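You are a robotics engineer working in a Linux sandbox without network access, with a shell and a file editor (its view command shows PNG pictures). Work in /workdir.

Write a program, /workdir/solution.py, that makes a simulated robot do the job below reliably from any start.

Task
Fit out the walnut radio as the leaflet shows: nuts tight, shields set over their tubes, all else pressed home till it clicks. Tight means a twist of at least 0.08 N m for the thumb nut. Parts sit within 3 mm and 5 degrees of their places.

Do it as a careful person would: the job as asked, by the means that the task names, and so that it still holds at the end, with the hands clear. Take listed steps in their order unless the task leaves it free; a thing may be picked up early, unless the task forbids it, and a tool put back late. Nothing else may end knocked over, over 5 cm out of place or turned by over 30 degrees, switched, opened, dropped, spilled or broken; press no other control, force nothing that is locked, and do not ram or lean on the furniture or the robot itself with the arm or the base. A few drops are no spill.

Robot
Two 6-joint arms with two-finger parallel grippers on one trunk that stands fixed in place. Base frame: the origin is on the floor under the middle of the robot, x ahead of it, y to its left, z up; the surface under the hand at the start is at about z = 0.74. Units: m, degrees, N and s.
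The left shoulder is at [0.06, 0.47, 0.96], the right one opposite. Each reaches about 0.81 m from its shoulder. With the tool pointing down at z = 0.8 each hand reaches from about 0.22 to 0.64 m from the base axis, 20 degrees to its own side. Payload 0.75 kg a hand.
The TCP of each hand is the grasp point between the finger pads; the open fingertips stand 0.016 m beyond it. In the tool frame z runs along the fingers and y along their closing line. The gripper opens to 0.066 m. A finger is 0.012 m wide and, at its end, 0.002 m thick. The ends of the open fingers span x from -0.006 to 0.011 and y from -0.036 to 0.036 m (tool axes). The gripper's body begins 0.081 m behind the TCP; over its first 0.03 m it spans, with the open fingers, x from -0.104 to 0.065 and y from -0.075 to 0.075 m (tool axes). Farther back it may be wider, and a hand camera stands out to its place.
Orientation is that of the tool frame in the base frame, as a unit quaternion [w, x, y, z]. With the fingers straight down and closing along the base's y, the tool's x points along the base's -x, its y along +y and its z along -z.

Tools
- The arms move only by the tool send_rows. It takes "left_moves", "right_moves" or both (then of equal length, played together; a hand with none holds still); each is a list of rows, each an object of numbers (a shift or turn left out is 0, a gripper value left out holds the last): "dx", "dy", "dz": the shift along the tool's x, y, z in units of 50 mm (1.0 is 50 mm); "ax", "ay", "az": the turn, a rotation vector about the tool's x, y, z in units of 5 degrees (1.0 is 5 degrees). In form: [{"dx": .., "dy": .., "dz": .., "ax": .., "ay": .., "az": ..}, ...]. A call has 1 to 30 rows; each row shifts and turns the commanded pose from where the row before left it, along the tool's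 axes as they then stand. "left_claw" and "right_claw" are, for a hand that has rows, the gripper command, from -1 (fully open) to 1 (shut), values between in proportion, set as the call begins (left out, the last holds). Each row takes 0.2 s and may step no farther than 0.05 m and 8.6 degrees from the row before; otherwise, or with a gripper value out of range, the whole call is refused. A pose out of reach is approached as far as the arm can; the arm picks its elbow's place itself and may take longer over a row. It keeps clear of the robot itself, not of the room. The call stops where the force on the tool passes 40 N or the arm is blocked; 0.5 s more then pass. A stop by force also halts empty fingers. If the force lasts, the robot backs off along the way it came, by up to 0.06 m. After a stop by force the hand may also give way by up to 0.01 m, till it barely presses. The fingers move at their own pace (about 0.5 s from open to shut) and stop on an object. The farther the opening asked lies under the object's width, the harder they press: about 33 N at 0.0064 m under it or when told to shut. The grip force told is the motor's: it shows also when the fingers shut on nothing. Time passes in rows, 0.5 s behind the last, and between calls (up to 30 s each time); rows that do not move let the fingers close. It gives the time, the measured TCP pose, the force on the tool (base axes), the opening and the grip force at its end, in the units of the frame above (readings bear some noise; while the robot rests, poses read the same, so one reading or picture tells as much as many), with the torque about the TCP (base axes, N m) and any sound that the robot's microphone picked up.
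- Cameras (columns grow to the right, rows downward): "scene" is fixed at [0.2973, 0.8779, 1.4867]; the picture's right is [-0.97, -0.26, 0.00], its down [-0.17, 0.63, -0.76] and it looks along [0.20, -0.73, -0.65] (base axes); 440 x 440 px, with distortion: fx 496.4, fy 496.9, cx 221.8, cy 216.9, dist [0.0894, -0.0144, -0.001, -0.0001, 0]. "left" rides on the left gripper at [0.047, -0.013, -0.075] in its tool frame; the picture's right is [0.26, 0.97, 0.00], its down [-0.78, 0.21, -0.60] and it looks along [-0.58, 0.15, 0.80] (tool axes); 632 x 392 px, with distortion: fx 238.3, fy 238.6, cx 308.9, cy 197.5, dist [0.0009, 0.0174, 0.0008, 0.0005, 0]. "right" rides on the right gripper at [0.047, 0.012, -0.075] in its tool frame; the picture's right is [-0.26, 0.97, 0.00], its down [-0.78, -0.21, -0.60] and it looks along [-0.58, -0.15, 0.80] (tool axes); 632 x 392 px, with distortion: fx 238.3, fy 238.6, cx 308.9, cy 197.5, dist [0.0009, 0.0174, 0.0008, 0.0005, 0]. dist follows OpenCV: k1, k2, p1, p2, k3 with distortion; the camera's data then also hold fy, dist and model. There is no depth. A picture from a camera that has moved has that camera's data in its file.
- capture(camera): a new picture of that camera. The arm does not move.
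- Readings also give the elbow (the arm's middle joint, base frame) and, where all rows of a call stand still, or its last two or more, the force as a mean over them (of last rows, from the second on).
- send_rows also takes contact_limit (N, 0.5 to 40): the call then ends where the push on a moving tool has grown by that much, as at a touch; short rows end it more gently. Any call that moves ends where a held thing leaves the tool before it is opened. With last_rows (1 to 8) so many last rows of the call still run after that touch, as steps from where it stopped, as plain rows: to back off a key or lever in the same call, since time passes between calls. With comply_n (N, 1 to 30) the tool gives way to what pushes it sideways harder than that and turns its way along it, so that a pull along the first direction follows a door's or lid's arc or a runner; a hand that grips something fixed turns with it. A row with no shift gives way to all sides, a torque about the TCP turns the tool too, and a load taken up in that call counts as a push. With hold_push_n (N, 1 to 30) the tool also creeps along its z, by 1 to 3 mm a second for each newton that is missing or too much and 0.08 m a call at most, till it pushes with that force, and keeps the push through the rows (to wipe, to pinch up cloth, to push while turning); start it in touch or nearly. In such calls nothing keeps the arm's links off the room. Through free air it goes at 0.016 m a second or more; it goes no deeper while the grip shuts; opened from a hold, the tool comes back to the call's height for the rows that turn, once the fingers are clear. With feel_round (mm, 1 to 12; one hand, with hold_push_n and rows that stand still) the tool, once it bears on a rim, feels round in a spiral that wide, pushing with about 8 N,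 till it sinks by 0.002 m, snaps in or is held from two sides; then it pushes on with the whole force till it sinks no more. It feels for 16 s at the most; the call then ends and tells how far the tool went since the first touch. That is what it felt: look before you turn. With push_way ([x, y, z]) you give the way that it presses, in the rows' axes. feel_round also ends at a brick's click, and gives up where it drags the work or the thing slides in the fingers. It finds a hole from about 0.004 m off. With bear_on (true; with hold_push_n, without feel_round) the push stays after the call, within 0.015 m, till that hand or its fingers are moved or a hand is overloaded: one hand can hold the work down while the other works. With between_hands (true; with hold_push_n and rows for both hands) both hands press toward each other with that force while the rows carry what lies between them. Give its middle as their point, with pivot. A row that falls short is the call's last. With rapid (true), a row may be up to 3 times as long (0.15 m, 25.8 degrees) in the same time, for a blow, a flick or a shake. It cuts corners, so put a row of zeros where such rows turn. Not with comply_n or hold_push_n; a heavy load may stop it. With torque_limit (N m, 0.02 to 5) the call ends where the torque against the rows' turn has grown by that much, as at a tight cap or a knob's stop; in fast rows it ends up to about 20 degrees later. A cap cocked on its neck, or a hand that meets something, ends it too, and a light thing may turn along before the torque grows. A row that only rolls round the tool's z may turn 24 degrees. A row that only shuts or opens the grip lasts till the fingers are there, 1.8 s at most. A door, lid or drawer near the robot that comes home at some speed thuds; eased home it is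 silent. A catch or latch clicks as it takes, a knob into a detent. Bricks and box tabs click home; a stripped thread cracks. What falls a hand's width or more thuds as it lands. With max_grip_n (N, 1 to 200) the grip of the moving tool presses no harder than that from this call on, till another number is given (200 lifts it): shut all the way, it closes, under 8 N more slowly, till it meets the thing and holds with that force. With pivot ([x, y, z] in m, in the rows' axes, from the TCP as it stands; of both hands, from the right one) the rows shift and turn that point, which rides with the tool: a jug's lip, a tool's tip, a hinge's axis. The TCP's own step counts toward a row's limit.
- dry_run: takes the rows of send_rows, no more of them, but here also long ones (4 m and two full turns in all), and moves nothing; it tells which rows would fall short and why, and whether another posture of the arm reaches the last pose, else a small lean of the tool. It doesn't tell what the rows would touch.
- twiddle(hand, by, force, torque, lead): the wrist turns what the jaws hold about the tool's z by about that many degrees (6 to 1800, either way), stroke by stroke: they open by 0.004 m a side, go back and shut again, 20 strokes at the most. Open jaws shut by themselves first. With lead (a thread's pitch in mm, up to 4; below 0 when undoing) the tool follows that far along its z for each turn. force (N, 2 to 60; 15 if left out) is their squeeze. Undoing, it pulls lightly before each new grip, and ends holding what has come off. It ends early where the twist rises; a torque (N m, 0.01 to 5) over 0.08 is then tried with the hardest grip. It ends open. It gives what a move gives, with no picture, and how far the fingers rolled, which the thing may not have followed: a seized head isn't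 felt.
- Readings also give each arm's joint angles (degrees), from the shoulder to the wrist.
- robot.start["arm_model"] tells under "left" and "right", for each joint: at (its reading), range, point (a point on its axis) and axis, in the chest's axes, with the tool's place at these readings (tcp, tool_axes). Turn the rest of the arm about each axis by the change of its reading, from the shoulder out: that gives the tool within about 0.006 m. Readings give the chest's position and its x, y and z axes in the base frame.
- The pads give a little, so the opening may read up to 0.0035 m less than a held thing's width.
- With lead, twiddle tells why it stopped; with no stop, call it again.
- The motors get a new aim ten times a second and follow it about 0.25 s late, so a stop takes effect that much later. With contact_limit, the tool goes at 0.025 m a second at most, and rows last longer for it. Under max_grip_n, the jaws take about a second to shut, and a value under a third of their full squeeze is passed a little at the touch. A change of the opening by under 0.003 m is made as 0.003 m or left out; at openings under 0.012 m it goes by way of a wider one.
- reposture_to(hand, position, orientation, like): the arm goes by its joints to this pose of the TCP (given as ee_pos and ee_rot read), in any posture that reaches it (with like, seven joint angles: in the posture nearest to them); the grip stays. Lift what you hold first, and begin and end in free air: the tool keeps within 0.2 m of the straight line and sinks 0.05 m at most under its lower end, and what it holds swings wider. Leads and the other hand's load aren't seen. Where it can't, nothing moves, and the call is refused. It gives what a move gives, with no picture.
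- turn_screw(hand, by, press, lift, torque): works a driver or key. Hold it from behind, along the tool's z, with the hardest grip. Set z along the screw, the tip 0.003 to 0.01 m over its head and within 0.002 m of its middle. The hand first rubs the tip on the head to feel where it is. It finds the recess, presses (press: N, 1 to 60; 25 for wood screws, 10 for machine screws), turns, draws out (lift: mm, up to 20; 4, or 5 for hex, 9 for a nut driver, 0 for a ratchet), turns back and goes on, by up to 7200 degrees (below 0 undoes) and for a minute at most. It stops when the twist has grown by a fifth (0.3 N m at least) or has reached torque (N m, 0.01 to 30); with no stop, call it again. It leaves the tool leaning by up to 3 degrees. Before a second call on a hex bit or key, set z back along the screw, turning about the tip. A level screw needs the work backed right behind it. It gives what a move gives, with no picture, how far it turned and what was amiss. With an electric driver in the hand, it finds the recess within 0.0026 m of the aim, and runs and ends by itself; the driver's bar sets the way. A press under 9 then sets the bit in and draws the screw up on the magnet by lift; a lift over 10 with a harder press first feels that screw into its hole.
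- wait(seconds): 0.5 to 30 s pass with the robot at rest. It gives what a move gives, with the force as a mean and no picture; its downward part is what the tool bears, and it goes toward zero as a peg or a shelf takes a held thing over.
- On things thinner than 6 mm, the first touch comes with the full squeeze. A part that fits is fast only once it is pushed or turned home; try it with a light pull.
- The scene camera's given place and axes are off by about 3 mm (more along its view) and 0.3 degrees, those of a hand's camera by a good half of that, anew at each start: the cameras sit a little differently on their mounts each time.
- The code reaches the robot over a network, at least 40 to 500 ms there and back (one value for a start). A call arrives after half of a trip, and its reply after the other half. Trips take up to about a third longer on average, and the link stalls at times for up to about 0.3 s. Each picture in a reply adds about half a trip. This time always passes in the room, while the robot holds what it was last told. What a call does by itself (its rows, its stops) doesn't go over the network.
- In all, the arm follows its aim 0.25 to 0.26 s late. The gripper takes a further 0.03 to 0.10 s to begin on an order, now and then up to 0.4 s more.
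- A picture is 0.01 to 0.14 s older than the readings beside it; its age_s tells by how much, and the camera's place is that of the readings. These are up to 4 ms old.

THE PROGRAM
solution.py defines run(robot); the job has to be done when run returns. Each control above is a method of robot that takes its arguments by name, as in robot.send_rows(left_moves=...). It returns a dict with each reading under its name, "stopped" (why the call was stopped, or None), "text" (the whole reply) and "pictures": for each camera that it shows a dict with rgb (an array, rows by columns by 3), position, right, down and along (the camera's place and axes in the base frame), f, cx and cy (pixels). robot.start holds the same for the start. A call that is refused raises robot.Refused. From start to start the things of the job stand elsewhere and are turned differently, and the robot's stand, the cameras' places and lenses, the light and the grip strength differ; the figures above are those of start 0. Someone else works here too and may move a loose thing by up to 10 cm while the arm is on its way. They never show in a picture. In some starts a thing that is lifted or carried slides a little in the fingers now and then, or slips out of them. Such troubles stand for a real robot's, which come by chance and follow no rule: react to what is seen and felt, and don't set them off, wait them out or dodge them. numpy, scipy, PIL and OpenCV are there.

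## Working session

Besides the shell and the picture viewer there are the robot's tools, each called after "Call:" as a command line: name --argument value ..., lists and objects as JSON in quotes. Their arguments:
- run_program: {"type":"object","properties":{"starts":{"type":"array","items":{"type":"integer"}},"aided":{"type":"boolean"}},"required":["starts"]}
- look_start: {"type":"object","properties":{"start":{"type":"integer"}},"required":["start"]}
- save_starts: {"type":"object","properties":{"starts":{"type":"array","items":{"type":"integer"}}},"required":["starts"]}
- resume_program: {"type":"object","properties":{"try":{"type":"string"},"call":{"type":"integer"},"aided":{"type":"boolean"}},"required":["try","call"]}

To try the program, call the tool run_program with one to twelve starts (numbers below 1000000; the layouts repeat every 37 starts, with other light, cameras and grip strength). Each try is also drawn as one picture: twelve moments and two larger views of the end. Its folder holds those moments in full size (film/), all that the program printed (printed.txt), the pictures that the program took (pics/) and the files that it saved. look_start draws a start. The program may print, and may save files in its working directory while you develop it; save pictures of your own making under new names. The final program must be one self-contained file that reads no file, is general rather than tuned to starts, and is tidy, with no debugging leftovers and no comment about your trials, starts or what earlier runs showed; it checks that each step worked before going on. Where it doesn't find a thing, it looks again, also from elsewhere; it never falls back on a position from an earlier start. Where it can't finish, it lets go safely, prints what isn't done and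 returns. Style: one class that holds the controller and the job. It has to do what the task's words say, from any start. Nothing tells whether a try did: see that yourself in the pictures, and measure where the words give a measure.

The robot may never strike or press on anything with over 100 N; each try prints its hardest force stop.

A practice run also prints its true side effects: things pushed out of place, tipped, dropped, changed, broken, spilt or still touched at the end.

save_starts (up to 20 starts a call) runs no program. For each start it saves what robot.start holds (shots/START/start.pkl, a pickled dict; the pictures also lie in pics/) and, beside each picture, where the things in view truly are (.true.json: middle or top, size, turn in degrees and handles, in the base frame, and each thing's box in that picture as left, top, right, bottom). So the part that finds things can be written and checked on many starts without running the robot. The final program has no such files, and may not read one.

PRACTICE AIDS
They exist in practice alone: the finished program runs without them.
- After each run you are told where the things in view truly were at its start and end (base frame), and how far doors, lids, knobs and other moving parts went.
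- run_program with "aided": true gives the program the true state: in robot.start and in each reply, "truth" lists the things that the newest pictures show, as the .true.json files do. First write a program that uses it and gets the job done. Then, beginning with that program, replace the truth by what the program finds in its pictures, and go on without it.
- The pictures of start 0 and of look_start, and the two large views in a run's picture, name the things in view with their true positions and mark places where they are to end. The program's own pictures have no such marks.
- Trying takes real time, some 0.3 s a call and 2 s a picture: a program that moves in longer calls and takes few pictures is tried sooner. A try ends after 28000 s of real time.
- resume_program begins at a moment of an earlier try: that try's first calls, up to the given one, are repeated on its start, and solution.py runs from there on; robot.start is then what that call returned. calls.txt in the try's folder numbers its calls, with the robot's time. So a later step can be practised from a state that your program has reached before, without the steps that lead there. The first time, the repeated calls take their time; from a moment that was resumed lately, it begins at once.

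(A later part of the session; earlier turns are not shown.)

View /workdir/v/a.png

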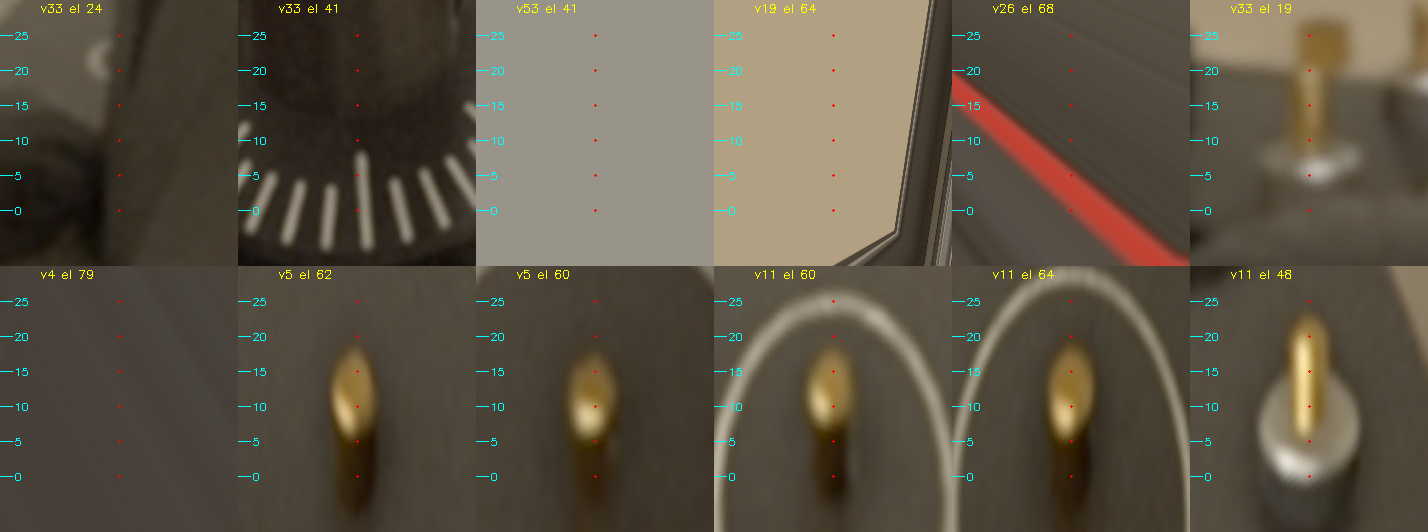

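```bash
cd /workdir; ls; ls src exp runs; wc -l src/*.py exp/*.py; cat mk.sh; cat src/a_head.py src/b_geo.py
```

```text
arm1.pkl
arm1.py
arm2.py
cal1.py
cal2.py
cal3.py
cal4.py
core.py
crop.py
dv.py
elev.py
exp
fing.py
fing2.py
geo.py
horn1.py
mk.sh
mont.py
o1.txt
o2.txt
old
ortho.py
pics
poses1.pkl
poses2.pkl
poses3.pkl
prof.py
prof2.py
rmont.py
runs
shots
solution.py
src
start0
t1.py
t2.py
t3.py
t4.py
t5.py
v
vis.py
exp:
ck.py
dbg.py
e1.py
e2.py
e3.py
e4.py
e5.py
e6.py
e7.py
e8.py
k.py
kin.py
lib0.py
lib1.py

runs:
002_start1
003_start0
004_start0
005_start1
006_start2
006_start3
007_start3
008_start1
009_start1
010_start1
011_start1
011_start2
012_start1
013_start1
014_start1
014_start5
015_start1

src:
a_head.py
b_geo.py
c_vis.py
c_wshape.py
c_xkinds.py
d_cls.py
f_plan.py
g_job.py
   64 src/a_head.py
   86 src/b_geo.py
  191 src/c_vis.py
   63 src/c_wshape.py
   47 src/c_xkinds.py
  263 src/d_cls.py
   93 src/f_plan.py
   83 src/g_job.py
   17 exp/ck.py
   70 exp/dbg.py
   24 exp/e1.py
   25 exp/e2.py
    9 exp/e3.py
   29 exp/e4.py
   15 exp/e5.py
    7 exp/e6.py
   31 exp/e7.py
   23 exp/e8.py
   61 exp/k.py
   15 exp/kin.py
   43 exp/lib0.py
   46 exp/lib1.py
 1305 total
#!/bin/bash
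# mk.sh exp [run ckname]
cd /workdir; cat src/[a-y]_*.py > core.py
if [ -n "$1" ]; then cat core.py exp/ck.py exp/${DBG:-dbg}.py exp/$1.py > solution.py
python3 - "$2" "$3" <<'P'
import sys,pickle,zlib,base64,glob
ck=''
if sys.argv[1]:
    run=glob.glob('runs/'+sys.argv[1]+'*')[0]
    n,d=pickle.load(open(f'{run}/ck_{sys.argv[2]}.pkl','rb')); st=pickle.load(open('shots/0/start.pkl','rb')); st.pop('pictures')
    ck=base64.b64encode(zlib.compress(pickle.dumps((n,d,st)))).decode(); print(run,'call',n)
open('solution.py','a').write('\nCK = %r\n'%ck)
P
fi
"""Fits out the walnut radio in the order of its leaflet.

Each arm is calibrated against the radio's panel with its own camera. Every part is found
on the table, measured again in the fingers, steered over its place and pressed or screwed
home, and is looked at once more before the next one is fetched.
"""
from functools import lru_cache
from types import SimpleNamespace as Record

import cv2
import numpy as np
from scipy.spatial.transform import Rotation

HANDS = ("left", "right")
MM, DEG = 1e-3, np.pi / 180
UP = np.array([0.0, 0.0, 1.0])
TABLE, PANEL = 0.740, 0.800

# The arm: link lengths, the limits that plans keep to, and its soft joints. A joint's command
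# leads its reading by its sag, give or take its play; the sag grows with the wrist's reach.
UPPER_ARM, FOREARM, HAND = np.hypot(0.3, 0.06), 0.3, 0.2
ELBOW_OFFSET = np.arctan2(0.06, 0.3)
JOINT_LOW = np.array([-120, -60, 32, -130, 14, -165]) * DEG
JOINT_HIGH = np.array([120, 66, 155, 130, 118, 165]) * DEG
SAG = np.array([0, -0.1, -0.4, 0, -0.1, 0]) * DEG
SAG_PER_REACH = np.array([0, -2.2, 0, 0, 0, 0]) * DEG
PLAY = np.array([0.17, 0.6, 0.25, 0.15, 0.15, 0.1]) * DEG
SAG_LEARNING = np.array([0.5, 0.5, 0.4, 0.15, 0.25, 0.15])
STIFFNESS = np.array([100, 275, 245, 100, 115, 100])
CAMERA_MOUNT = {"left": ((47.3, -12.7, -75.5), (-31.19, -23.92, 72.4)),
                "right": ((47.1, 12.7, -75.6), (-25.64, -33.38, 100.8))}
# Spread of one arm's errors: six joint offsets, the base's shift, the camera's shift and turn.
ARM_SPREAD = np.r_[np.array([0.5, 0.7, 0.8, 2.5, 2.0, 4.0]) * DEG, [3 * MM] * 3,
                   np.array([1.1, 1.1, 2.0]) * MM, [0.2 * DEG] * 3]
VIEW_SPREAD = np.r_[[0.3 * MM] * 3, [0.07 * DEG] * 3]

# Two convex pieces of a finger in the tool frame (mm), y counted outward from its pad.
FINGER = (np.array([[6.5, 0, 16], [-2, 0, 16], [8, 1.5, 16], [-11, 0, -41], [-12.5, 0, -44], [20, 23, -37],
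                    [0, 11, -40]]) * MM,
          np.array([[25, 5.5, -49], [28, 28, -49], [11.5, 3.5, -25], [18, 25.5, -34.5], [-28, 6, -44],
                    [-20, 26, -60], [-16.5, 7.5, -76.5], [17.5, 27, -71.5]]) * MM)
# Its edges as the camera sees them: from, to, outward side, number of points.
FINGER_EDGES = (((-2, 0.1, 14.6), (-9.1, 1.9, -6.6), (-1, -1, 0), 14), ((8.8, 2.4, 14.4), (14.4, 13.5, -12), (1, 1, 1), 14),
                ((1.2, 0, 16.2), (4.8, 0, 16.2), (0, -1, 1), 4))
# The rest of the hand as boxes (mm): palm, wrist, camera and the block opposite the camera.
HAND_BOXES = (((-32, -55, -150), (32, 55, -100)), ((-35, -35, -235), (35, 35, -150)),
              ((30, -28, -100), (65, 28, -66)), ((-106, -27, -135), (-32, 27, -81)))
FULL_OPENING = 0.066
PAD = np.array([2.5, 0, 10]) * MM

# The panel (mm): x runs from its front to its back, y to the left, z up from its face.
PANEL_FRONT, PANEL_BACK, PANEL_SIDE = -104.5, 106.2, 159.6
CABINET = np.array([109, 164]) * MM
STUDS = ((-2, -88), (-2, -138))
TUBE_SOCKETS = ((68, 122), (68, 60), (68, -2), (68, -64))
COIL_CUPS = {"red": (2, 92), "green": (2, 30), "yellow": (2, -32)}
DIAL_SHAFTS = ((-64, 115), (-64, 40))
KNOB_SHAFTS = ((-64, -45), (-64, -110))
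DRIVER_CUP = (68, -125)
# Colour weights whose sum falls from the inside of an edge to its outside.
GREY, WOOD = np.ones(3) / 3, np.array([-1, 0, 0.5])
TINTS = {"red": np.array([1, -0.5, -0.2]), "green": np.array([-0.5, 1, 0]), "yellow": np.array([0.6, 0.6, -0.6])}
STEP, RIDGE, CONTRAST = range(3)


# ---------------------------------------------------------------- poses and the arm

def turn(vector):
    return cv2.Rodrigues(np.asarray(vector, float))[0]


def turn_of(rotation):
    return Rotation.from_matrix(rotation).as_rotvec()


def pose(position=(0, 0, 0), rotation=np.eye(3)):
    frame = np.eye(4)
    frame[:3, :3], frame[:3, 3] = rotation, position
    return frame


def inverse(frame):
    return pose(-frame[:3, 3] @ frame[:3, :3], frame[:3, :3].T)


def carry(frame, points):
    return np.asarray(points) @ frame[:3, :3].T + frame[:3, 3]


def nudged(frame, twist):
    """The frame after a shift and a turn given in its own axes."""
    return frame @ pose(twist[:3], turn(twist[3:]))


def twist_between(a, b):
    step = inverse(a) @ b
    return np.r_[step[:3, 3], turn_of(step[:3, :3])]


def shifted(frame, shift):
    return pose(frame[:3, 3] + shift, frame[:3, :3])


def unit(vectors):
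    return vectors / (np.linalg.norm(vectors, axis=-1, keepdims=True) + 1e-12)


def about_z(angle):
    c, s = np.cos(angle), np.sin(angle)
    return np.array([[c, -s, 0], [s, c, 0], [0, 0, 1.0]])


def about_y(angle):
    c, s = np.cos(angle), np.sin(angle)
    return np.array([[c, 0, s], [0, 1.0, 0], [-s, 0, c]])


def attitude(yaw, tilt):
    """Tool axes with a level closing line, the fingers leaning from straight down toward yaw."""
    return about_z(yaw) @ about_y(np.pi - tilt)


def grid(*ranges):
    """All points of a grid; each range is half its extent and its pitch, or 0."""
    axes = [np.arange(-round(r[0] / r[1]), round(r[0] / r[1]) + 1) * r[1] if r else [0.0] for r in ranges]
    return np.stack(np.meshgrid(*axes, indexing="ij"), -1).reshape(-1, len(ranges))


def forward(shoulder, q):
    """The tool's pose at these joint angles, with each joint's origin and axis."""
    waist = about_z(q[0])
    elbow = shoulder + waist @ about_y(q[1] + ELBOW_OFFSET)[:, 2] * UPPER_ARM
    forearm = waist @ about_y(q[1] + q[2]) @ about_z(q[3])
    wrist = elbow + forearm[:, 2] * FOREARM
    tool = forearm @ about_y(q[4]) @ about_z(q[5])
    origins = np.array([shoulder, shoulder, elbow, wrist, wrist, wrist])
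    axes = np.array([UP, waist[:, 1], waist[:, 1], forearm[:, 2], forearm[:, 1], tool[:, 2]])
    return pose(wrist + tool[:, 2] * HAND, tool), origins, axes


def joints_for(shoulder, tool):
    wrist = tool[:3, 3] - HAND * tool[:3, 2] - shoulder
    bend = np.arccos(np.clip((wrist @ wrist - UPPER_ARM ** 2 - FOREARM ** 2) / (2 * UPPER_ARM * FOREARM), -1, 1))
    waist = np.arctan2(wrist[1], wrist[0])
    lean = (np.arctan2(np.hypot(wrist[0], wrist[1]), wrist[2])
            - np.arctan2(FOREARM * np.sin(bend), UPPER_ARM + FOREARM * np.cos(bend)))
    rest = (about_z(waist) @ about_y(lean + bend)).T @ tool[:3, :3]
    return np.array([waist, lean - ELBOW_OFFSET, bend + ELBOW_OFFSET, np.arctan2(rest[1, 2], rest[0, 2]),
                     np.arccos(np.clip(rest[2, 2], -1, 1)), np.arctan2(rest[2, 1], -rest[2, 0])])
```

```bash
cd /workdir; cat src/c_vis.py src/c_wshape.py src/c_xkinds.py
```

```text
# ---------------------------------------------------------------- pictures and edges

def pixels(view, points):
    """Where points given in the camera's frame lie in its picture."""
    depth = np.maximum(points[..., 2], 4 * MM)
    x, y = np.clip(points[..., 0] / depth, -9, 9), np.clip(points[..., 1] / depth, -9, 9)
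    k1, k2, p1, p2 = view.dist[:4]
    r2 = np.minimum(x * x + y * y, 2.6)
    gain = 1 + k1 * r2 + k2 * r2 * r2 + 2 * p1 * y + 2 * p2 * x
    return np.stack([x * gain + p2 * r2, y * gain + p1 * r2], -1) * view.focal + view.centre


def sample(image, spots, how=cv2.INTER_CUBIC):
    flat = spots.reshape(-1, 2).astype(np.float32)
    grid = np.resize(flat, (len(flat) // 1000 + 1, 1000, 2))
    values = cv2.remap(image, grid, None, how, borderMode=cv2.BORDER_REPLICATE)
    return values.reshape(-1, *image.shape[2:])[:len(flat)].reshape(spots.shape[:-1] + image.shape[2:])


def in_sight(view, points, cover):
    """Which points (camera frame) lie inside the picture and outside the covered pixels."""
    spots = pixels(view, points)
    inside = (points[..., 2] > 0.02) & (spots > 3).all(-1) & (spots < np.array(cover.shape[::-1]) - 4).all(-1)
    return inside & (sample(cover, spots, cv2.INTER_NEAREST) == 0)


def paint_hull(view, cover, points, margin):
    """Covers the outline of a convex body given in the camera's frame."""
    if points[:, 2].max() > 0.01:
        hull = cv2.convexHull(np.round(pixels(view, points)).astype(np.int32))
        cv2.fillConvexPoly(cover, hull, 1)
        cv2.polylines(cover, [hull], True, 1, 2 * margin)


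def edge_set(points, tangents, outward, weights=GREY, mode=CONTRAST):
    """One row for each edge point: place, direction, outward side, colour weights, mode."""
    count = len(points)
    return np.hstack([np.broadcast_to(column, (count, 3)) for column in (points, tangents, outward, weights)]
                     + [np.full((count, 1), mode)])


def ring(centre, radius, count, weights=GREY, mode=CONTRAST):
    """The edge points of a level circle given in mm."""
    angles = np.arange(count) * 2 * np.pi / count
    outward = np.c_[np.cos(angles), np.sin(angles), np.zeros(count)]
    return edge_set((np.array(centre) + radius * outward) * MM, np.cross(UP, outward), outward, weights, mode)


def find_edges(view, frame, edges, reach):
    """Looks across each edge for its place in the picture; frame takes the model to the camera."""
    here = carry(frame, edges[:, :3])
    spots = pixels(view, here)
    along = unit(pixels(view, here + 1e-4 * edges[:, 3:6] @ frame[:3, :3].T) - spots)
    across = along[:, ::-1] * [-1, 1]
    side = ((pixels(view, here + 1e-4 * edges[:, 6:9] @ frame[:3, :3].T) - spots) * across).sum(1)
    across *= np.where(side < 0, -1, 1)[:, None]
    offsets = np.arange(-reach - 2.5, reach + 2.6, 0.5)
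    line = spots[:, None] + offsets[:, None] * across[:, None]
    colour = sum(sample(view.image, line + k * along[:, None]) for k in (-1, 0, 1)) / 3
    level = (colour * edges[:, None, 9:12]).sum(2)
    strength = np.choose(edges[:, 12:].astype(int), [
        level[:, 3:-5] - level[:, 5:-3],
        level[:, 4:-4] - (level[:, :-8] + level[:, 8:]) / 2,
        np.sqrt(((colour[:, 3:-5] - colour[:, 5:-3]) ** 2).mean(2))])
    offsets = offsets[5:-5]
    before, middle, after = strength[:, :-2], strength[:, 1:-1], strength[:, 2:]
    peaks = np.where((middle >= before) & (middle > after) & (middle > 3), middle, 0)
    best = np.arange(len(edges)), (np.sqrt(peaks) * np.exp(-0.5 * (offsets / reach) ** 2)).argmax(1)
    bend = np.minimum(before[best] - 2 * middle[best] + after[best], -1e-6)
    offset = offsets[best[1]] + 0.25 * np.clip((before[best] - after[best]) / bend, -2, 2)
    return spots + offset[:, None] * across, across, np.minimum(peaks[best] / 15, 1)


def fit_edges(view, prior, spread, outline, cover, reaches, start=None):
    """Fits a model's pose in the camera's frame to the picture's edges, under a Gaussian prior.

    outline gives the edges that can be seen from an eye in the model's frame. The result's
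    share is the part of those edges that was found where the fitted pose puts them.
    """
    frame = prior if start is None else start
    stiffness = np.linalg.inv(spread)
    for reach in reaches:
        edges = outline(inverse(frame)[:3, 3])
        edges = edges[in_sight(view, carry(frame, edges[:, :3]), cover)]
        if len(edges) < 15:
            return Record(frame=prior, spread=spread, share=0.0, count=0)
        found, across, trust = find_edges(view, frame, edges, reach)
        for _ in range(3):
            here = carry(frame, edges[:, :3])
            miss = ((pixels(view, here) - found) * across).sum(1)
            slope = across * view.focal / here[:, 2:]
            slope = np.c_[slope, -(slope * here[:, :2]).sum(1) / here[:, 2]] @ frame[:3, :3]
            jacobian = np.c_[slope, np.cross(edges[:, :3], slope)]
            weight = trust / (1 + (4 * miss / reach) ** 2) / max(0.7, reach / 4) ** 2
            information = jacobian.T @ (jacobian * weight[:, None]) + stiffness
            pull = jacobian.T @ (weight * miss) + stiffness @ twist_between(prior, frame)
            frame = nudged(frame, -np.linalg.solve(information, pull))
    hits = (np.abs(miss) < 0.8) & (trust > 0)
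    return Record(frame=frame, spread=np.linalg.inv(information), share=hits.mean(), count=hits.sum())


def edge_field(image):
    """For each pixel, the direction of the edge there as a vector of twice its angle, 0 to 1 long."""
    level = np.log(image + 15)
    gx, gy = (cv2.Sobel(level, cv2.CV_32F, dx, 1 - dx, scale=1 / 8) for dx in (1, 0))
    xx, xy, yy = ((a * b).sum(2) for a, b in ((gx, gx), (gx, gy), (gy, gy)))
    return cv2.GaussianBlur(np.dstack([xx - yy, 2 * xy]) / (xx + yy + 0.04 ** 2)[..., None], (0, 0), 0.8)


def masked_field(view, cover):
    """A picture's edge field and, third, whether a pixel is in sight."""
    seen = np.pad(1 - cover[2:-2, 2:-2], 2).astype(np.float32)[..., None]
    return np.dstack([view.field * seen, seen])


def match_edges(view, field, frame, edges, shifts):
    """For each shift (camera axes) of a model: how well its edges lie along the picture's, summed,
    and how many of them are in sight."""
    here = carry(frame, edges[:, :3])
    x, y = unit(pixels(view, here + 1e-4 * edges[:, 3:6] @ frame[:3, :3].T) - pixels(view, here)).T
    found = sample(field, pixels(view, (here + shifts[:, None]).astype(np.float32)), cv2.INTER_LINEAR)
    return found[..., 0] @ (y * y - x * x) - found[..., 1] @ (2 * x * y), found[..., 2].sum(1)


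def finger_model(opening):
    edges = []
    for side in ((1, 1, 1), (1, -1, 1)):
        for start, end, outward, count in FINGER_EDGES:
            points = np.linspace(start, end, count) * MM + (0, opening / 2, 0)
            edges.append(edge_set(points * side, unit(points[-1] - points[0]) * side, np.multiply(outward, side), -GREY, STEP))
    return np.vstack(edges)


def panel_model():
    """The edges on the radio's panel, and its cups as (x, y, inner radius, outer radius, height)."""
    edges = [ring((*at, 0), 29.7, 60, GREY, RIDGE) for at in DIAL_SHAFTS]
    edges += [ring((*at, 0), 16.66, 40, GREY, RIDGE) for at in KNOB_SHAFTS]
    edges += [ring((*at, 7.1), 7.05, 24, GREY, STEP) for at in STUDS]
    edges += [ring((*at, 0), 28.25, 60, GREY, STEP) for at in TUBE_SOCKETS[:2]]
    for at in TUBE_SOCKETS[2:]:
        edges += [ring((*at, 15.3), 19.3, 40, GREY, STEP), ring((*at, 15.3), 14.7, 40, -GREY, STEP)]
    for name, at in COIL_CUPS.items():
        edges += [ring((*at, 0), 27.3, 60, TINTS[name], STEP), ring((*at, 0), 20.6, 40, -TINTS[name], STEP),
                  ring((*at, 0), 16.8, 40, TINTS[name], STEP), ring((*at, 10.8), 16.7, 40, TINTS[name], STEP)]
    edges += [ring((*DRIVER_CUP, 9.1), 27.9, 60, 2 * GREY, STEP), ring((*DRIVER_CUP, 9.1), 24.4, 60, -2 * GREY, STEP)]
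    for x, weights in ((PANEL_FRONT, WOOD), (PANEL_BACK, -GREY)):
        edges.append(edge_set(np.linspace((x, -150, 0), (x, 150, 0), 50) * MM, (0, 1, 0), (x, 0, 0), weights, STEP))
    for y in (-PANEL_SIDE, PANEL_SIDE):
        edges.append(edge_set(np.linspace((-100, y, 0), (100, y, 0), 40) * MM, (1, 0, 0), (0, y, 0), WOOD, STEP))
    edges = np.vstack(edges)
    edges[:, 6:9] = unit(edges[:, 6:9])
    cups = [(*at, 15.4, 20.3, 15.1) for at in TUBE_SOCKETS] + [(*at, 17.1, 20.3, 10.6) for at in COIL_CUPS.values()]
    return edges, np.array(cups + [(*DRIVER_CUP, 24.4, 27.9, 8.8)]) * MM


def behind_cups(points, eye, cups):
    """Which points the cups' walls hide from the eye."""
    way = (eye - points)[:, None]
    start = points[:, None, :2] - cups[:, :2]
    first = np.clip((MM - points[:, None, 2]) / way[..., 2], 0, 1)
    last = np.clip((cups[:, 4] - points[:, None, 2]) / way[..., 2], 0, 1)
    nearest = np.clip(-(start * way[..., :2]).sum(2) / (way[..., :2] ** 2).sum(2), first, last)
    radii = [np.linalg.norm(start + t[..., None] * way[..., :2], axis=2) for t in (nearest, first, last)]
    return ((last > first + 1e-6) & (radii[0] < cups[:, 3]) & (np.maximum(radii[1], radii[2]) > cups[:, 2])).any(1)


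def panel_pattern(yaw, pitch):
    """The panel's colours as seen from straight above, one pixel to each pitch (mm); rows run along x."""
    x, y = np.mgrid[-150:151:pitch, -200:201:pitch]
    x, y = x * np.cos(yaw) + y * np.sin(yaw), y * np.cos(yaw) - x * np.sin(yaw)
    pattern = np.full(x.shape + (3,), 25, np.float32)
    pattern[(np.abs(x) > PANEL_BACK) | (np.abs(y) > PANEL_SIDE)] = 80, 60, 45
    marks = [(at, 28.7, 30.7, 110) for at in DIAL_SHAFTS] + [(at, 15.7, 17.7, 110) for at in KNOB_SHAFTS]
    marks += [(at, 0, 28, 130) for at in TUBE_SOCKETS[:2]] + [(at, 0, 7, 130) for at in STUDS]
    for name, colour in (("red", (150, 20, 20)), ("green", (25, 90, 35)), ("yellow", (170, 120, 15))):
        marks += [(COIL_CUPS[name], 0, 16, colour), (COIL_CUPS[name], 21, 27, colour)]
    for (cx, cy), inner, outer, colour in marks:
        radius = np.hypot(x - cx, y - cy)
        pattern[(radius >= inner) & (radius < outer)] = colour
    return pattern


def blotches(image, seen):
    """The colours of a top view less their surroundings', with tint counting more than brightness."""
    level = np.log(np.maximum(image, 0) + 20)
    level = (level - 0.75 * level.mean(2, keepdims=True)) * seen[..., None]
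    near, far = (cv2.GaussianBlur(level, (0, 0), size) / (cv2.GaussianBlur(seen, (0, 0), size)[..., None] + 1e-3)
                 for size in (1.5, 8))
    return ((near - far) * seen[..., None]).astype(np.float32)


# ---------------------------------------------------------------- the parts' shapes

def make_shape(stations):
    """A body swept by circles. Each station (mm) is radius, height, 1 if its rim shows as an
    edge and, for a bent body, its offset along x and its axis's lean toward x in degrees."""
    table = np.array([tuple(station) + (0,) * (5 - len(station)) for station in stations], float)
    radius, lean = table[:, 0] * MM, table[:, 4] * DEG
    centre = np.c_[table[:, 3], np.zeros(len(table)), table[:, 1]] * MM
    axis = np.c_[np.sin(lean), np.zeros(len(table)), np.cos(lean)]
    run, flare = np.linalg.norm(np.diff(centre, axis=0), axis=1), np.diff(radius)
    normal = unit(np.c_[run, -flare])
    walls, rims = [], []
    for k in np.flatnonzero(run > 0):
        count = int(np.hypot(run[k], flare[k]) / (2 * MM)) + 1
        for t in (np.arange(count) + 0.5) / count:
            walls.append(np.r_[centre[k] + t * (centre[k + 1] - centre[k]), unit(centre[k + 1] - centre[k]),
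                               radius[k] + t * flare[k], normal[k]])
    for k, faces in enumerate(zip(np.r_[[(0, -1)], normal], np.r_[normal, [(0, 1)]])):
        circle = ring((0, 0, 0), table[k, 0], int(2.5 * table[k, 0]) + 14)
        points, tangent, outward = (circle[:, c:c + 3] @ about_y(lean[k]).T for c in (0, 3, 6))
        sides = [radial * outward + axial * axis[k] for radial, axial in faces]
        rims.append(np.c_[edge_set(centre[k] + points, tangent, outward), sides[0], sides[1],
                          np.full(len(points), table[k, 2])])
    solid = run > 0
    cones = Record(start=centre[:-1][solid], axis=unit(np.diff(centre, axis=0))[solid], length=run[solid],
                   radius=radius[:-1][solid], flare=(flare / np.maximum(run, 1e-9))[solid])
    rims = np.vstack(rims)
    middle = (rims[:, :3].min(0) + rims[:, :3].max(0)) / 2
    return Record(walls=np.array(walls), rims=rims, cones=cones, height=rims[:, 2].max(), radius=radius.max(),
                  middle=middle, span=np.linalg.norm(rims[:, :3] - middle, axis=1).max())


def gap_to(shape, points):
    """About how far points lie outside a body; below zero inside it."""
    cones = shape.cones
    height = points @ cones.axis.T - (cones.start * cones.axis).sum(1)
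    squared = (points ** 2).sum(-1, keepdims=True) - 2 * points @ cones.start.T + (cones.start ** 2).sum(1)
    within = np.clip(height, 0, cones.length)
    beside = np.sqrt(np.maximum(squared - height ** 2, 0)) - cones.radius - cones.flare * within
    beside = np.where(within == height, beside / np.hypot(1, cones.flare), beside)
    return np.where((within == height), beside, np.hypot(np.maximum(beside, 0), height - within)).min(-1)


def outline_of(shape, eye):
    """The edges of a body that an eye sees: its contour and its marked rims."""
    centre, axis, (radius, radial, axial) = shape.walls[:, :3], shape.walls[:, 3:6], shape.walls[:, 6:].T
    height = ((eye - centre) * axis).sum(1)
    toward = eye - centre - height[:, None] * axis
    cosine = (radius - axial / radial * height) / np.linalg.norm(toward, axis=1)
    edges = []
    for side in (1, -1):
        sine = side * np.sqrt(np.maximum(1 - cosine ** 2, 0))
        out = cosine[:, None] * unit(toward) + sine[:, None] * np.cross(axis, unit(toward))
        edges.append(edge_set(centre + radius[:, None] * out, radial[:, None] * axis - axial[:, None] * out,
                              radial[:, None] * out + axial[:, None] * axis)[np.abs(cosine) < 1])
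    rims = shape.rims
    below, above = (((eye - rims[:, :3]) * rims[:, c:c + 3]).sum(1) > 0 for c in (13, 16))
    edges = np.vstack(edges + [rims[(below != above) | (below & (rims[:, 19] > 0)), :13]])
    steps = np.geomspace(1.5 * MM, 2.5 * shape.radius, 10)[:, None]
    rays = edges[:, None, :3] + steps * unit(eye - edges[:, :3])[:, None]
    return edges[gap_to(shape, rays).min(1) > -0.3 * MM]



def kind(stations, grip, width, entry, rest, home=0.0, press=None, clearance=0.7):
    """A sort of part (mm): where it is gripped and how wide it is there, how high above the panel
    its foot meets its place, comes to rest and sits when home, and where fingertips can press it
    (height and opening)."""
    return Record(shape=make_shape(stations), grip=grip * MM, width=width * MM, entry=entry * MM, rest=rest * MM,
                  home=home * MM, press=press and np.array(press) * MM, clearance=clearance * MM)


HORN_BEND = [(12.2 + 6.2 * t, 87.5 + 38.2 * np.sin(t * np.pi / 2), 0, 38.2 * (1 - np.cos(t * np.pi / 2)), 90 * t)
             for t in np.linspace(0, 1, 7)]
HORN_BELL = [(18.4 + 38.8 * (0.23 * t + 0.77 * t ** 3.27), 125.7, t == 1, 38.2 + 62.8 * t, 90)
             for t in np.linspace(0, 1, 8)[1:]]
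KINDS = {
    "nut": kind([(9.4, 0, 1), (9.4, 14, 1), (2.6, 14, 1)], grip=8.5, width=18.8, entry=20, rest=13, home=7.1),
    "tube": kind([(14.5, 0, 1), (14.5, 30, 1), (13, 30, 0), (14.5, 38, 0), (17.3, 50, 0), (18.8, 62, 0), (18.2, 72, 0),
                  (15.5, 80, 0), (9.3, 85, 0), (3, 90, 0)], grip=62, width=36, entry=15.3, rest=1, press=(84, 20)),
    "shield": kind([(23.8, 0, 1), (23.8, 95.8, 1), (20.9, 100, 1), (6.8, 100, 1)],
                   grip=78, width=47.6, entry=90, rest=0, clearance=1.5),
    "coil": kind([(15.7, 0, 1), (15.7, 17.9, 0), (16.7, 17.9, 1), (16.7, 54.5, 1), (15.7, 54.5, 0), (15.7, 57.3, 0),
                  (17.5, 57.3, 1), (17.5, 60.9, 0), (16.5, 62, 0), (12.2, 62, 1)],
                 grip=44, width=33.4, entry=10.8, rest=1, press=(62, 0)),
    "dial": kind([(27, 0, 1), (27, 1.5, 0), (14.5, 9, 0), (14.5, 21, 0), (12.4, 23, 0), (9, 24, 0)],
                 grip=18, width=29, entry=14, rest=1, press=(24, 0)),
    "knob": kind([(13, 0, 1), (13, 21.2, 0), (11.2, 22.8, 0), (8.8, 24, 0)],
                 grip=14, width=26, entry=14, rest=1, press=(24, 0)),
    "driver": kind([(23.8, 0, 1), (23.8, 25, 0), (22.4, 26, 0), (13.8, 26, 0), (13.8, 45.4, 0), (13.2, 46, 0), (9.3, 46, 1)],
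                   grip=37, width=27.6, entry=9.1, rest=1, press=(46, 21)),
    "horn": kind([(9, 0, 1), (9, 20, 0), (12, 20, 1), (12, 24, 1), (9.6, 24, 0)] + HORN_BEND + HORN_BELL,
                 grip=55, width=22, entry=46, rest=27, home=26),
}


@lru_cache(None)
def hand_points(opening):
    """Points all over the hand in the tool frame; the first 12 lie on the fingertips."""
    tip = np.linspace(FINGER[0][:2], FINGER[0][[2, 1]] + (0, 0, -0.012), 3).reshape(-1, 3)
    linkage = np.array([(x, y, z) for x in (-28, 28) for y in (10, 42) for z in (-81, -105)]) * MM
    pieces = [np.linspace(piece[:, None], piece[None], 6).reshape(-1, 3) for piece in FINGER + (linkage,)]
    finger = np.unique(np.round(np.vstack(pieces) / (4 * MM)), axis=0) * 4 * MM
    finger = finger[finger[:, 2] < 0]
    points = [(piece + (0, opening / 2, 0)) * (1, side, 1) for piece in (tip, finger) for side in (1, -1)]
    for low, high in HAND_BOXES:
        box = np.stack(np.meshgrid(*[np.linspace(a, b, (b - a) // 16 + 2) for a, b in zip(low, high)]), -1).reshape(-1, 3)
        points.append(box[((box == low) | (box == high)).any(1)] * MM)
    return np.vstack(points)
```

```bash
cd /workdir; cat src/d_cls.py
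```

```text
class RadioFitter:
    """Controls both arms and does the job. One hand works at a time while the other is parked.

    A step that doesn't work out raises RuntimeError, and the part is then tried afresh.
    """

    def __init__(self, robot):
        self.robot = robot
        self.state = robot.start
        chest = np.array(self.state["chest position"]).round(3)
        self.shoulder = {h: chest + self.state["arm_model"][h]["point"][1] for h in HANDS}
        self.mount = {h: pose(np.array(at) * MM, turn(np.array(by) * DEG)) for h, (at, by) in CAMERA_MOUNT.items()}
        self.joints = {h: self.read_joints(h) for h in HANDS}
        self.aim = {h: None for h in HANDS}
        self.sag = {h: SAG.copy() for h in HANDS}
        # One filter holds both arms' errors and, last, the radio's x, y and yaw.
        self.belief = np.zeros(33)
        self.doubt = np.diag(np.r_[ARM_SPREAD, ARM_SPREAD, 0, 0, 0] ** 2)
        self.panel_edges, self.cups = panel_model()
        self.hand = HANDS[0]
        self.parts = []
        self.load = None
        self.sounds = []

    # ------------------------------------------------------------ where the arms are

    def read_joints(self, hand):
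        w, x, y, z = self.state[hand + "_ee_rot"]
        tool = pose(self.state[hand + "_ee_pos"], Rotation.from_quat([x, y, z, w]).as_matrix())
        return joints_for(self.shoulder[hand], tool)

    def errors(self, hand, belief=None):
        belief = self.belief if belief is None else belief
        return belief[:15] if hand == "left" else belief[15:30]

    def tool_at(self, hand, joints, belief=None):
        """Where the tool truly is at these joint readings."""
        errors = self.errors(hand, belief)
        return shifted(forward(self.shoulder[hand], joints + errors[:6])[0], errors[6:9])

    def tool(self):
        return self.tool_at(self.hand, self.joints[self.hand])

    def lens(self, hand, belief=None):
        """The camera's true pose in the tool frame."""
        return nudged(self.mount[hand], self.errors(hand, belief)[9:])

    def readings_for(self, hand, tool):
        errors = self.errors(hand)
        return joints_for(self.shoulder[hand], shifted(tool, -errors[6:9])) - errors[:6]

    def reaches(self, hand, tool):
        joints = self.readings_for(hand, tool)
        return (joints > JOINT_LOW).all() and (joints < JOINT_HIGH).all()

    def bearing(self, hand, point):
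        x, y = point[:2] - self.shoulder[hand][:2]
        return np.arctan2(y, x)

    def opening(self):
        return self.state[self.hand + "_gripper_width"]

    def radio(self, belief=None):
        x, y, yaw = (self.belief if belief is None else belief)[30:]
        return pose((x, y, PANEL), about_z(yaw))

    # ------------------------------------------------------------ moving

    def note(self, reply):
        self.state = reply
        self.joints = {h: self.read_joints(h) for h in HANDS}
        self.sounds.append(reply.get("heard", ""))

    def resting_lead(self, joints):
        reach = UPPER_ARM * np.sin(joints[1] + ELBOW_OFFSET) + FOREARM * np.sin(joints[1] + joints[2])
        return self.sag[self.hand] + SAG_PER_REACH * reach

    def anchor(self):
        """Gives the arm its commanded pose outright, as rows can only step on from the last one."""
        joints = self.joints[self.hand]
        aim = self.aim[self.hand] = forward(self.shoulder[self.hand], joints + self.resting_lead(joints))[0]
        x, y, z, w = Rotation.from_matrix(aim[:3, :3]).as_quat().tolist()
        self.note(self.robot.reposture_to(hand=self.hand, position=aim[:3, 3].tolist(), orientation=[w, x, y, z]))

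    def command(self, aims, **options):
        """Sends the commanded pose through these poses; returns why a call stopped, if one did."""
        rows, last = [], self.aim[self.hand]
        for aim in aims:
            twist = twist_between(last, aim)
            count = int(max(np.linalg.norm(twist[:3]) / 0.048, np.linalg.norm(twist[3:]) / (8.4 * DEG))) + 1
            for k in range(count):
                row = np.r_[twist[:3] @ turn(twist[3:] * k / count) / 0.05, twist[3:] / (5 * DEG)] / count
                rows.append(dict(zip(("dx", "dy", "dz", "ax", "ay", "az"), row.tolist())))
            last = aim
        for first in range(0, len(rows), 30):
            self.note(self.robot.send_rows(**{self.hand + "_moves": rows[first:first + 30]}, **options))
            stopped = self.state["stopped"]
            if stopped:
                self.anchor()
                return stopped
        self.aim[self.hand] = last
        return None

    def follow(self, way, push=0.0, pause=0, **options):
        """Moves through these joint readings, each command leading by the joints' sag and play.

        With push (N) the commands also lead by what makes the pads bear straight down that hard.
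        Without it they end in the middle of the play, so that the arm doesn't creep on.
        """
        shoulder, last = self.shoulder[self.hand], self.joints[self.hand]
        play = np.clip(joints_for(shoulder, self.aim[self.hand]) - last - self.resting_lead(last), -PLAY, PLAY)
        aims = [self.aim[self.hand]] * pause
        for joints in way:
            moving = np.abs(joints - last) > 0.04 * DEG
            play, last = np.where(moving, np.sign(joints - last) * PLAY, play), np.where(moving, joints, last)
            tool, origins, axes = forward(shoulder, joints + self.errors(self.hand)[:6])
            load = -push * np.cross(axes, carry(tool, PAD) - origins)[:, 2] / STIFFNESS
            resting = joints + self.resting_lead(joints) + load
            aims.append(forward(shoulder, resting + play)[0])
        aims += [aims[-1]] * 2 + [forward(shoulder, resting)[0]] * (0 if push else 2)
        return self.command(aims, **options)

    def line(self, start, end, step=0.03):
        """The joint readings along a straight move of the tool."""
        twist = twist_between(start, end)
        count = int(max(np.linalg.norm(twist[:3]) / step, np.linalg.norm(twist[3:]) / (6 * DEG))) + 1
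        return [self.readings_for(self.hand, nudged(start, twist * k / count)) for k in range(1, count + 1)]

    def drive(self, way, **options):
        """A move through free air. What the joints fall short by at its end is taken for sag."""
        stopped = self.follow(way, **options)
        if stopped:
            raise RuntimeError(stopped)
        self.sag[self.hand] += SAG_LEARNING * np.clip(way[-1] - self.joints[self.hand], -0.5 * DEG, 0.5 * DEG)

    def go(self, tool, step=0.03, **options):
        self.drive(self.line(self.tool(), tool, step), **options)

    def settle(self, tool, point, across, along, tries=6):
        """Corrects the tool's pose till a point of it lies this near its goal, level and in height."""
        for _ in range(tries):
            self.go(tool, 4 * MM)
            miss = carry(self.tool(), point) - carry(tool, point)
            if np.hypot(*miss[:2]) < across and abs(miss[2]) < along:
                break

    def jaws(self, opening):
        """The option of a call that sets the fingers to this opening."""
        return {self.hand + "_claw": float(np.clip(1 - 2 * opening / FULL_OPENING, -1, 1))}

    def grip(self, opening, **options):
        self.command([self.aim[self.hand]] * 3, **self.jaws(opening), **options)

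    # ------------------------------------------------------------ looking

    def look(self):
        return self.view_of(self.hand, self.robot.capture(camera=self.hand)["pictures"][self.hand], self.opening())

    def view_of(self, hand, shot, opening):
        axes = Rotation.from_matrix(np.array([shot["right"], shot["down"], shot["along"]]).T).as_matrix()
        tool = pose(shot["position"], axes) @ inverse(self.mount[hand])
        view = Record(hand=hand, joints=joints_for(self.shoulder[hand], tool), opening=opening,
                      image=cv2.GaussianBlur(shot["rgb"].astype(np.float32), (0, 0), 0.6),
                      focal=np.array([shot["f"], shot["fy"]]), centre=np.array([shot["cx"], shot["cy"]]),
                      dist=np.array(shot["dist"]), fingers=np.zeros(shot["rgb"].shape[:2], np.uint8))
        view.field = edge_field(view.image)
        for piece in FINGER:
            for side in (1, -1):
                corners = (piece + (0, opening / 2, 0)) * (1, side, 1)
                paint_hull(view, view.fingers, carry(inverse(self.lens(hand)), corners), 6)
        return view

    def camera(self, view, belief=None):
        return self.tool_at(view.hand, view.joints, belief) @ self.lens(view.hand, belief)

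    def cover(self, view, behind=None):
        """The pixels taken up by the fingers and the known parts, or by those in front of one part."""
        cover, to_camera = view.fingers.copy(), inverse(self.camera(view))
        frames = [to_camera @ (self.tool_at(view.hand, view.joints) @ part.held if part is self.load else part.frame)
                  for part in self.parts]
        ranges = [np.linalg.norm(carry(frame, (0, 0, part.kind.grip))) for part, frame in zip(self.parts, frames)]
        limit = min([np.inf] + [r for part, r in zip(self.parts, ranges) if part is behind])
        for part, frame, distance in zip(self.parts, frames, ranges):
            if distance < limit:
                paint_hull(view, cover, carry(frame, part.kind.shape.rims[::3, :3]), 2)
        return cover

    def learn(self, view, place, outline, cover, reaches, least, start=None):
        """Fits a model whose pose in the camera's frame follows from the filter's state. If the
        share of its edges that was found is at least this, the filter learns from it."""
        prior = place(self.belief)
        slopes = np.array([twist_between(prior, place(self.belief + step)) for step in np.eye(33) * 1e-5]).T / 1e-5
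        jitter = np.array([twist_between(prior, pose(s[:3], turn(s[3:])) @ prior) for s in np.diag(VIEW_SPREAD)])
        spread = slopes @ self.doubt @ slopes.T + jitter.T @ jitter
        fit = fit_edges(view, prior, spread, outline, cover, reaches, start)
        fit.good = fit.share > least and fit.count > 40
        if fit.good:
            gain = self.doubt @ slopes.T @ np.linalg.inv(spread)
            self.belief = self.belief + gain @ twist_between(prior, fit.frame)
            self.doubt = self.doubt - gain @ (spread - fit.spread) @ gain.T
        return fit

    def learn_panel(self, view, reaches=(5, 3, 2), start=None):
        def outline(eye):
            return self.panel_edges[~behind_cups(self.panel_edges[:, :3], eye, self.cups)]

        return self.learn(view, lambda belief: inverse(self.camera(view, belief)) @ self.radio(belief),
                          outline, self.cover(view), reaches, 0.55, start)

    def learn_fingers(self, view):
        return self.learn(view, lambda belief: inverse(self.lens(view.hand, belief)), lambda eye: finger_model(view.opening),
                          np.zeros_like(view.fingers), (12, 10, 6, 4, 3, 2), 0.8)

    def spot_radio(self, view):
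        """Searches a picture for the panel's pattern; returns its x, y and yaw."""
        pitch = 2
        x, y = np.mgrid[150:951:pitch, -500:601:pitch]
        points = carry(inverse(self.camera(view)), np.stack([x * MM, y * MM, np.full(x.shape, PANEL)], -1))
        seen = in_sight(view, points, view.fingers).astype(np.float32)
        top = blotches(sample(view.image, pixels(view, points)), seen)
        best = -np.inf, None
        for yaw in np.arange(-30, 31, 2.5) * DEG:
            pattern = panel_pattern(yaw, pitch)
            match = cv2.matchTemplate(top, blotches(pattern, np.ones(pattern.shape[:2], np.float32)), cv2.TM_CCORR)
            row, column = np.add(np.unravel_index(match.argmax(), match.shape), np.array(pattern.shape[:2]) // 2)
            if match.max() > best[0]:
                best = match.max(), np.array([x[row, column] * MM, y[row, column] * MM, yaw])
        return best[1]

    def acquire(self, view, forget):
        """Finds the panel anywhere in a picture; with forget, the radio's old place counts for nothing."""
        kept = self.belief.copy(), self.doubt.copy()
        place = self.spot_radio(view)
        if forget:
            self.belief[30:] = place
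            self.doubt[30:], self.doubt[:, 30:] = 0, 0
            self.doubt[30:, 30:] = np.diag([0.03, 0.03, 10 * DEG]) ** 2
        start = inverse(self.camera(view)) @ pose((place[0], place[1], PANEL), about_z(place[2]))
        fit = self.learn_panel(view, (12, 10, 8, 6, 4, 3, 2), start)
        if not fit.good:
            self.belief, self.doubt = kept
        return fit

    def sight(self, view, part, frame, guesses, shifts, spread):
        """Measures a part that is expected at frame, with this spread in its own axes.

        The fit starts from the best of the guessed frames, each tried with every shift (base axes).
        """
        camera, cover, shape = self.camera(view), self.cover(view, part), part.kind.shape
        field = masked_field(view, cover)
        best = -np.inf, frame
        for guess in guesses:
            edges = outline_of(shape, carry(inverse(guess), camera[:3, 3]))
            fitting, seen = match_edges(view, field, inverse(camera) @ guess, edges, shifts @ camera[:3, :3])
            score = fitting / (seen + 15)
            if score.max() > best[0]:
                best = score.max(), shifted(guess, shifts[score.argmax()])
        fit = fit_edges(view, inverse(camera) @ frame, np.diag(spread) ** 2, lambda eye: outline_of(shape, eye),
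                        cover, (5, 3, 2, 2), inverse(camera) @ best[1])
        fit.frame, fit.score = camera @ fit.frame, best[0]
        return fit
```

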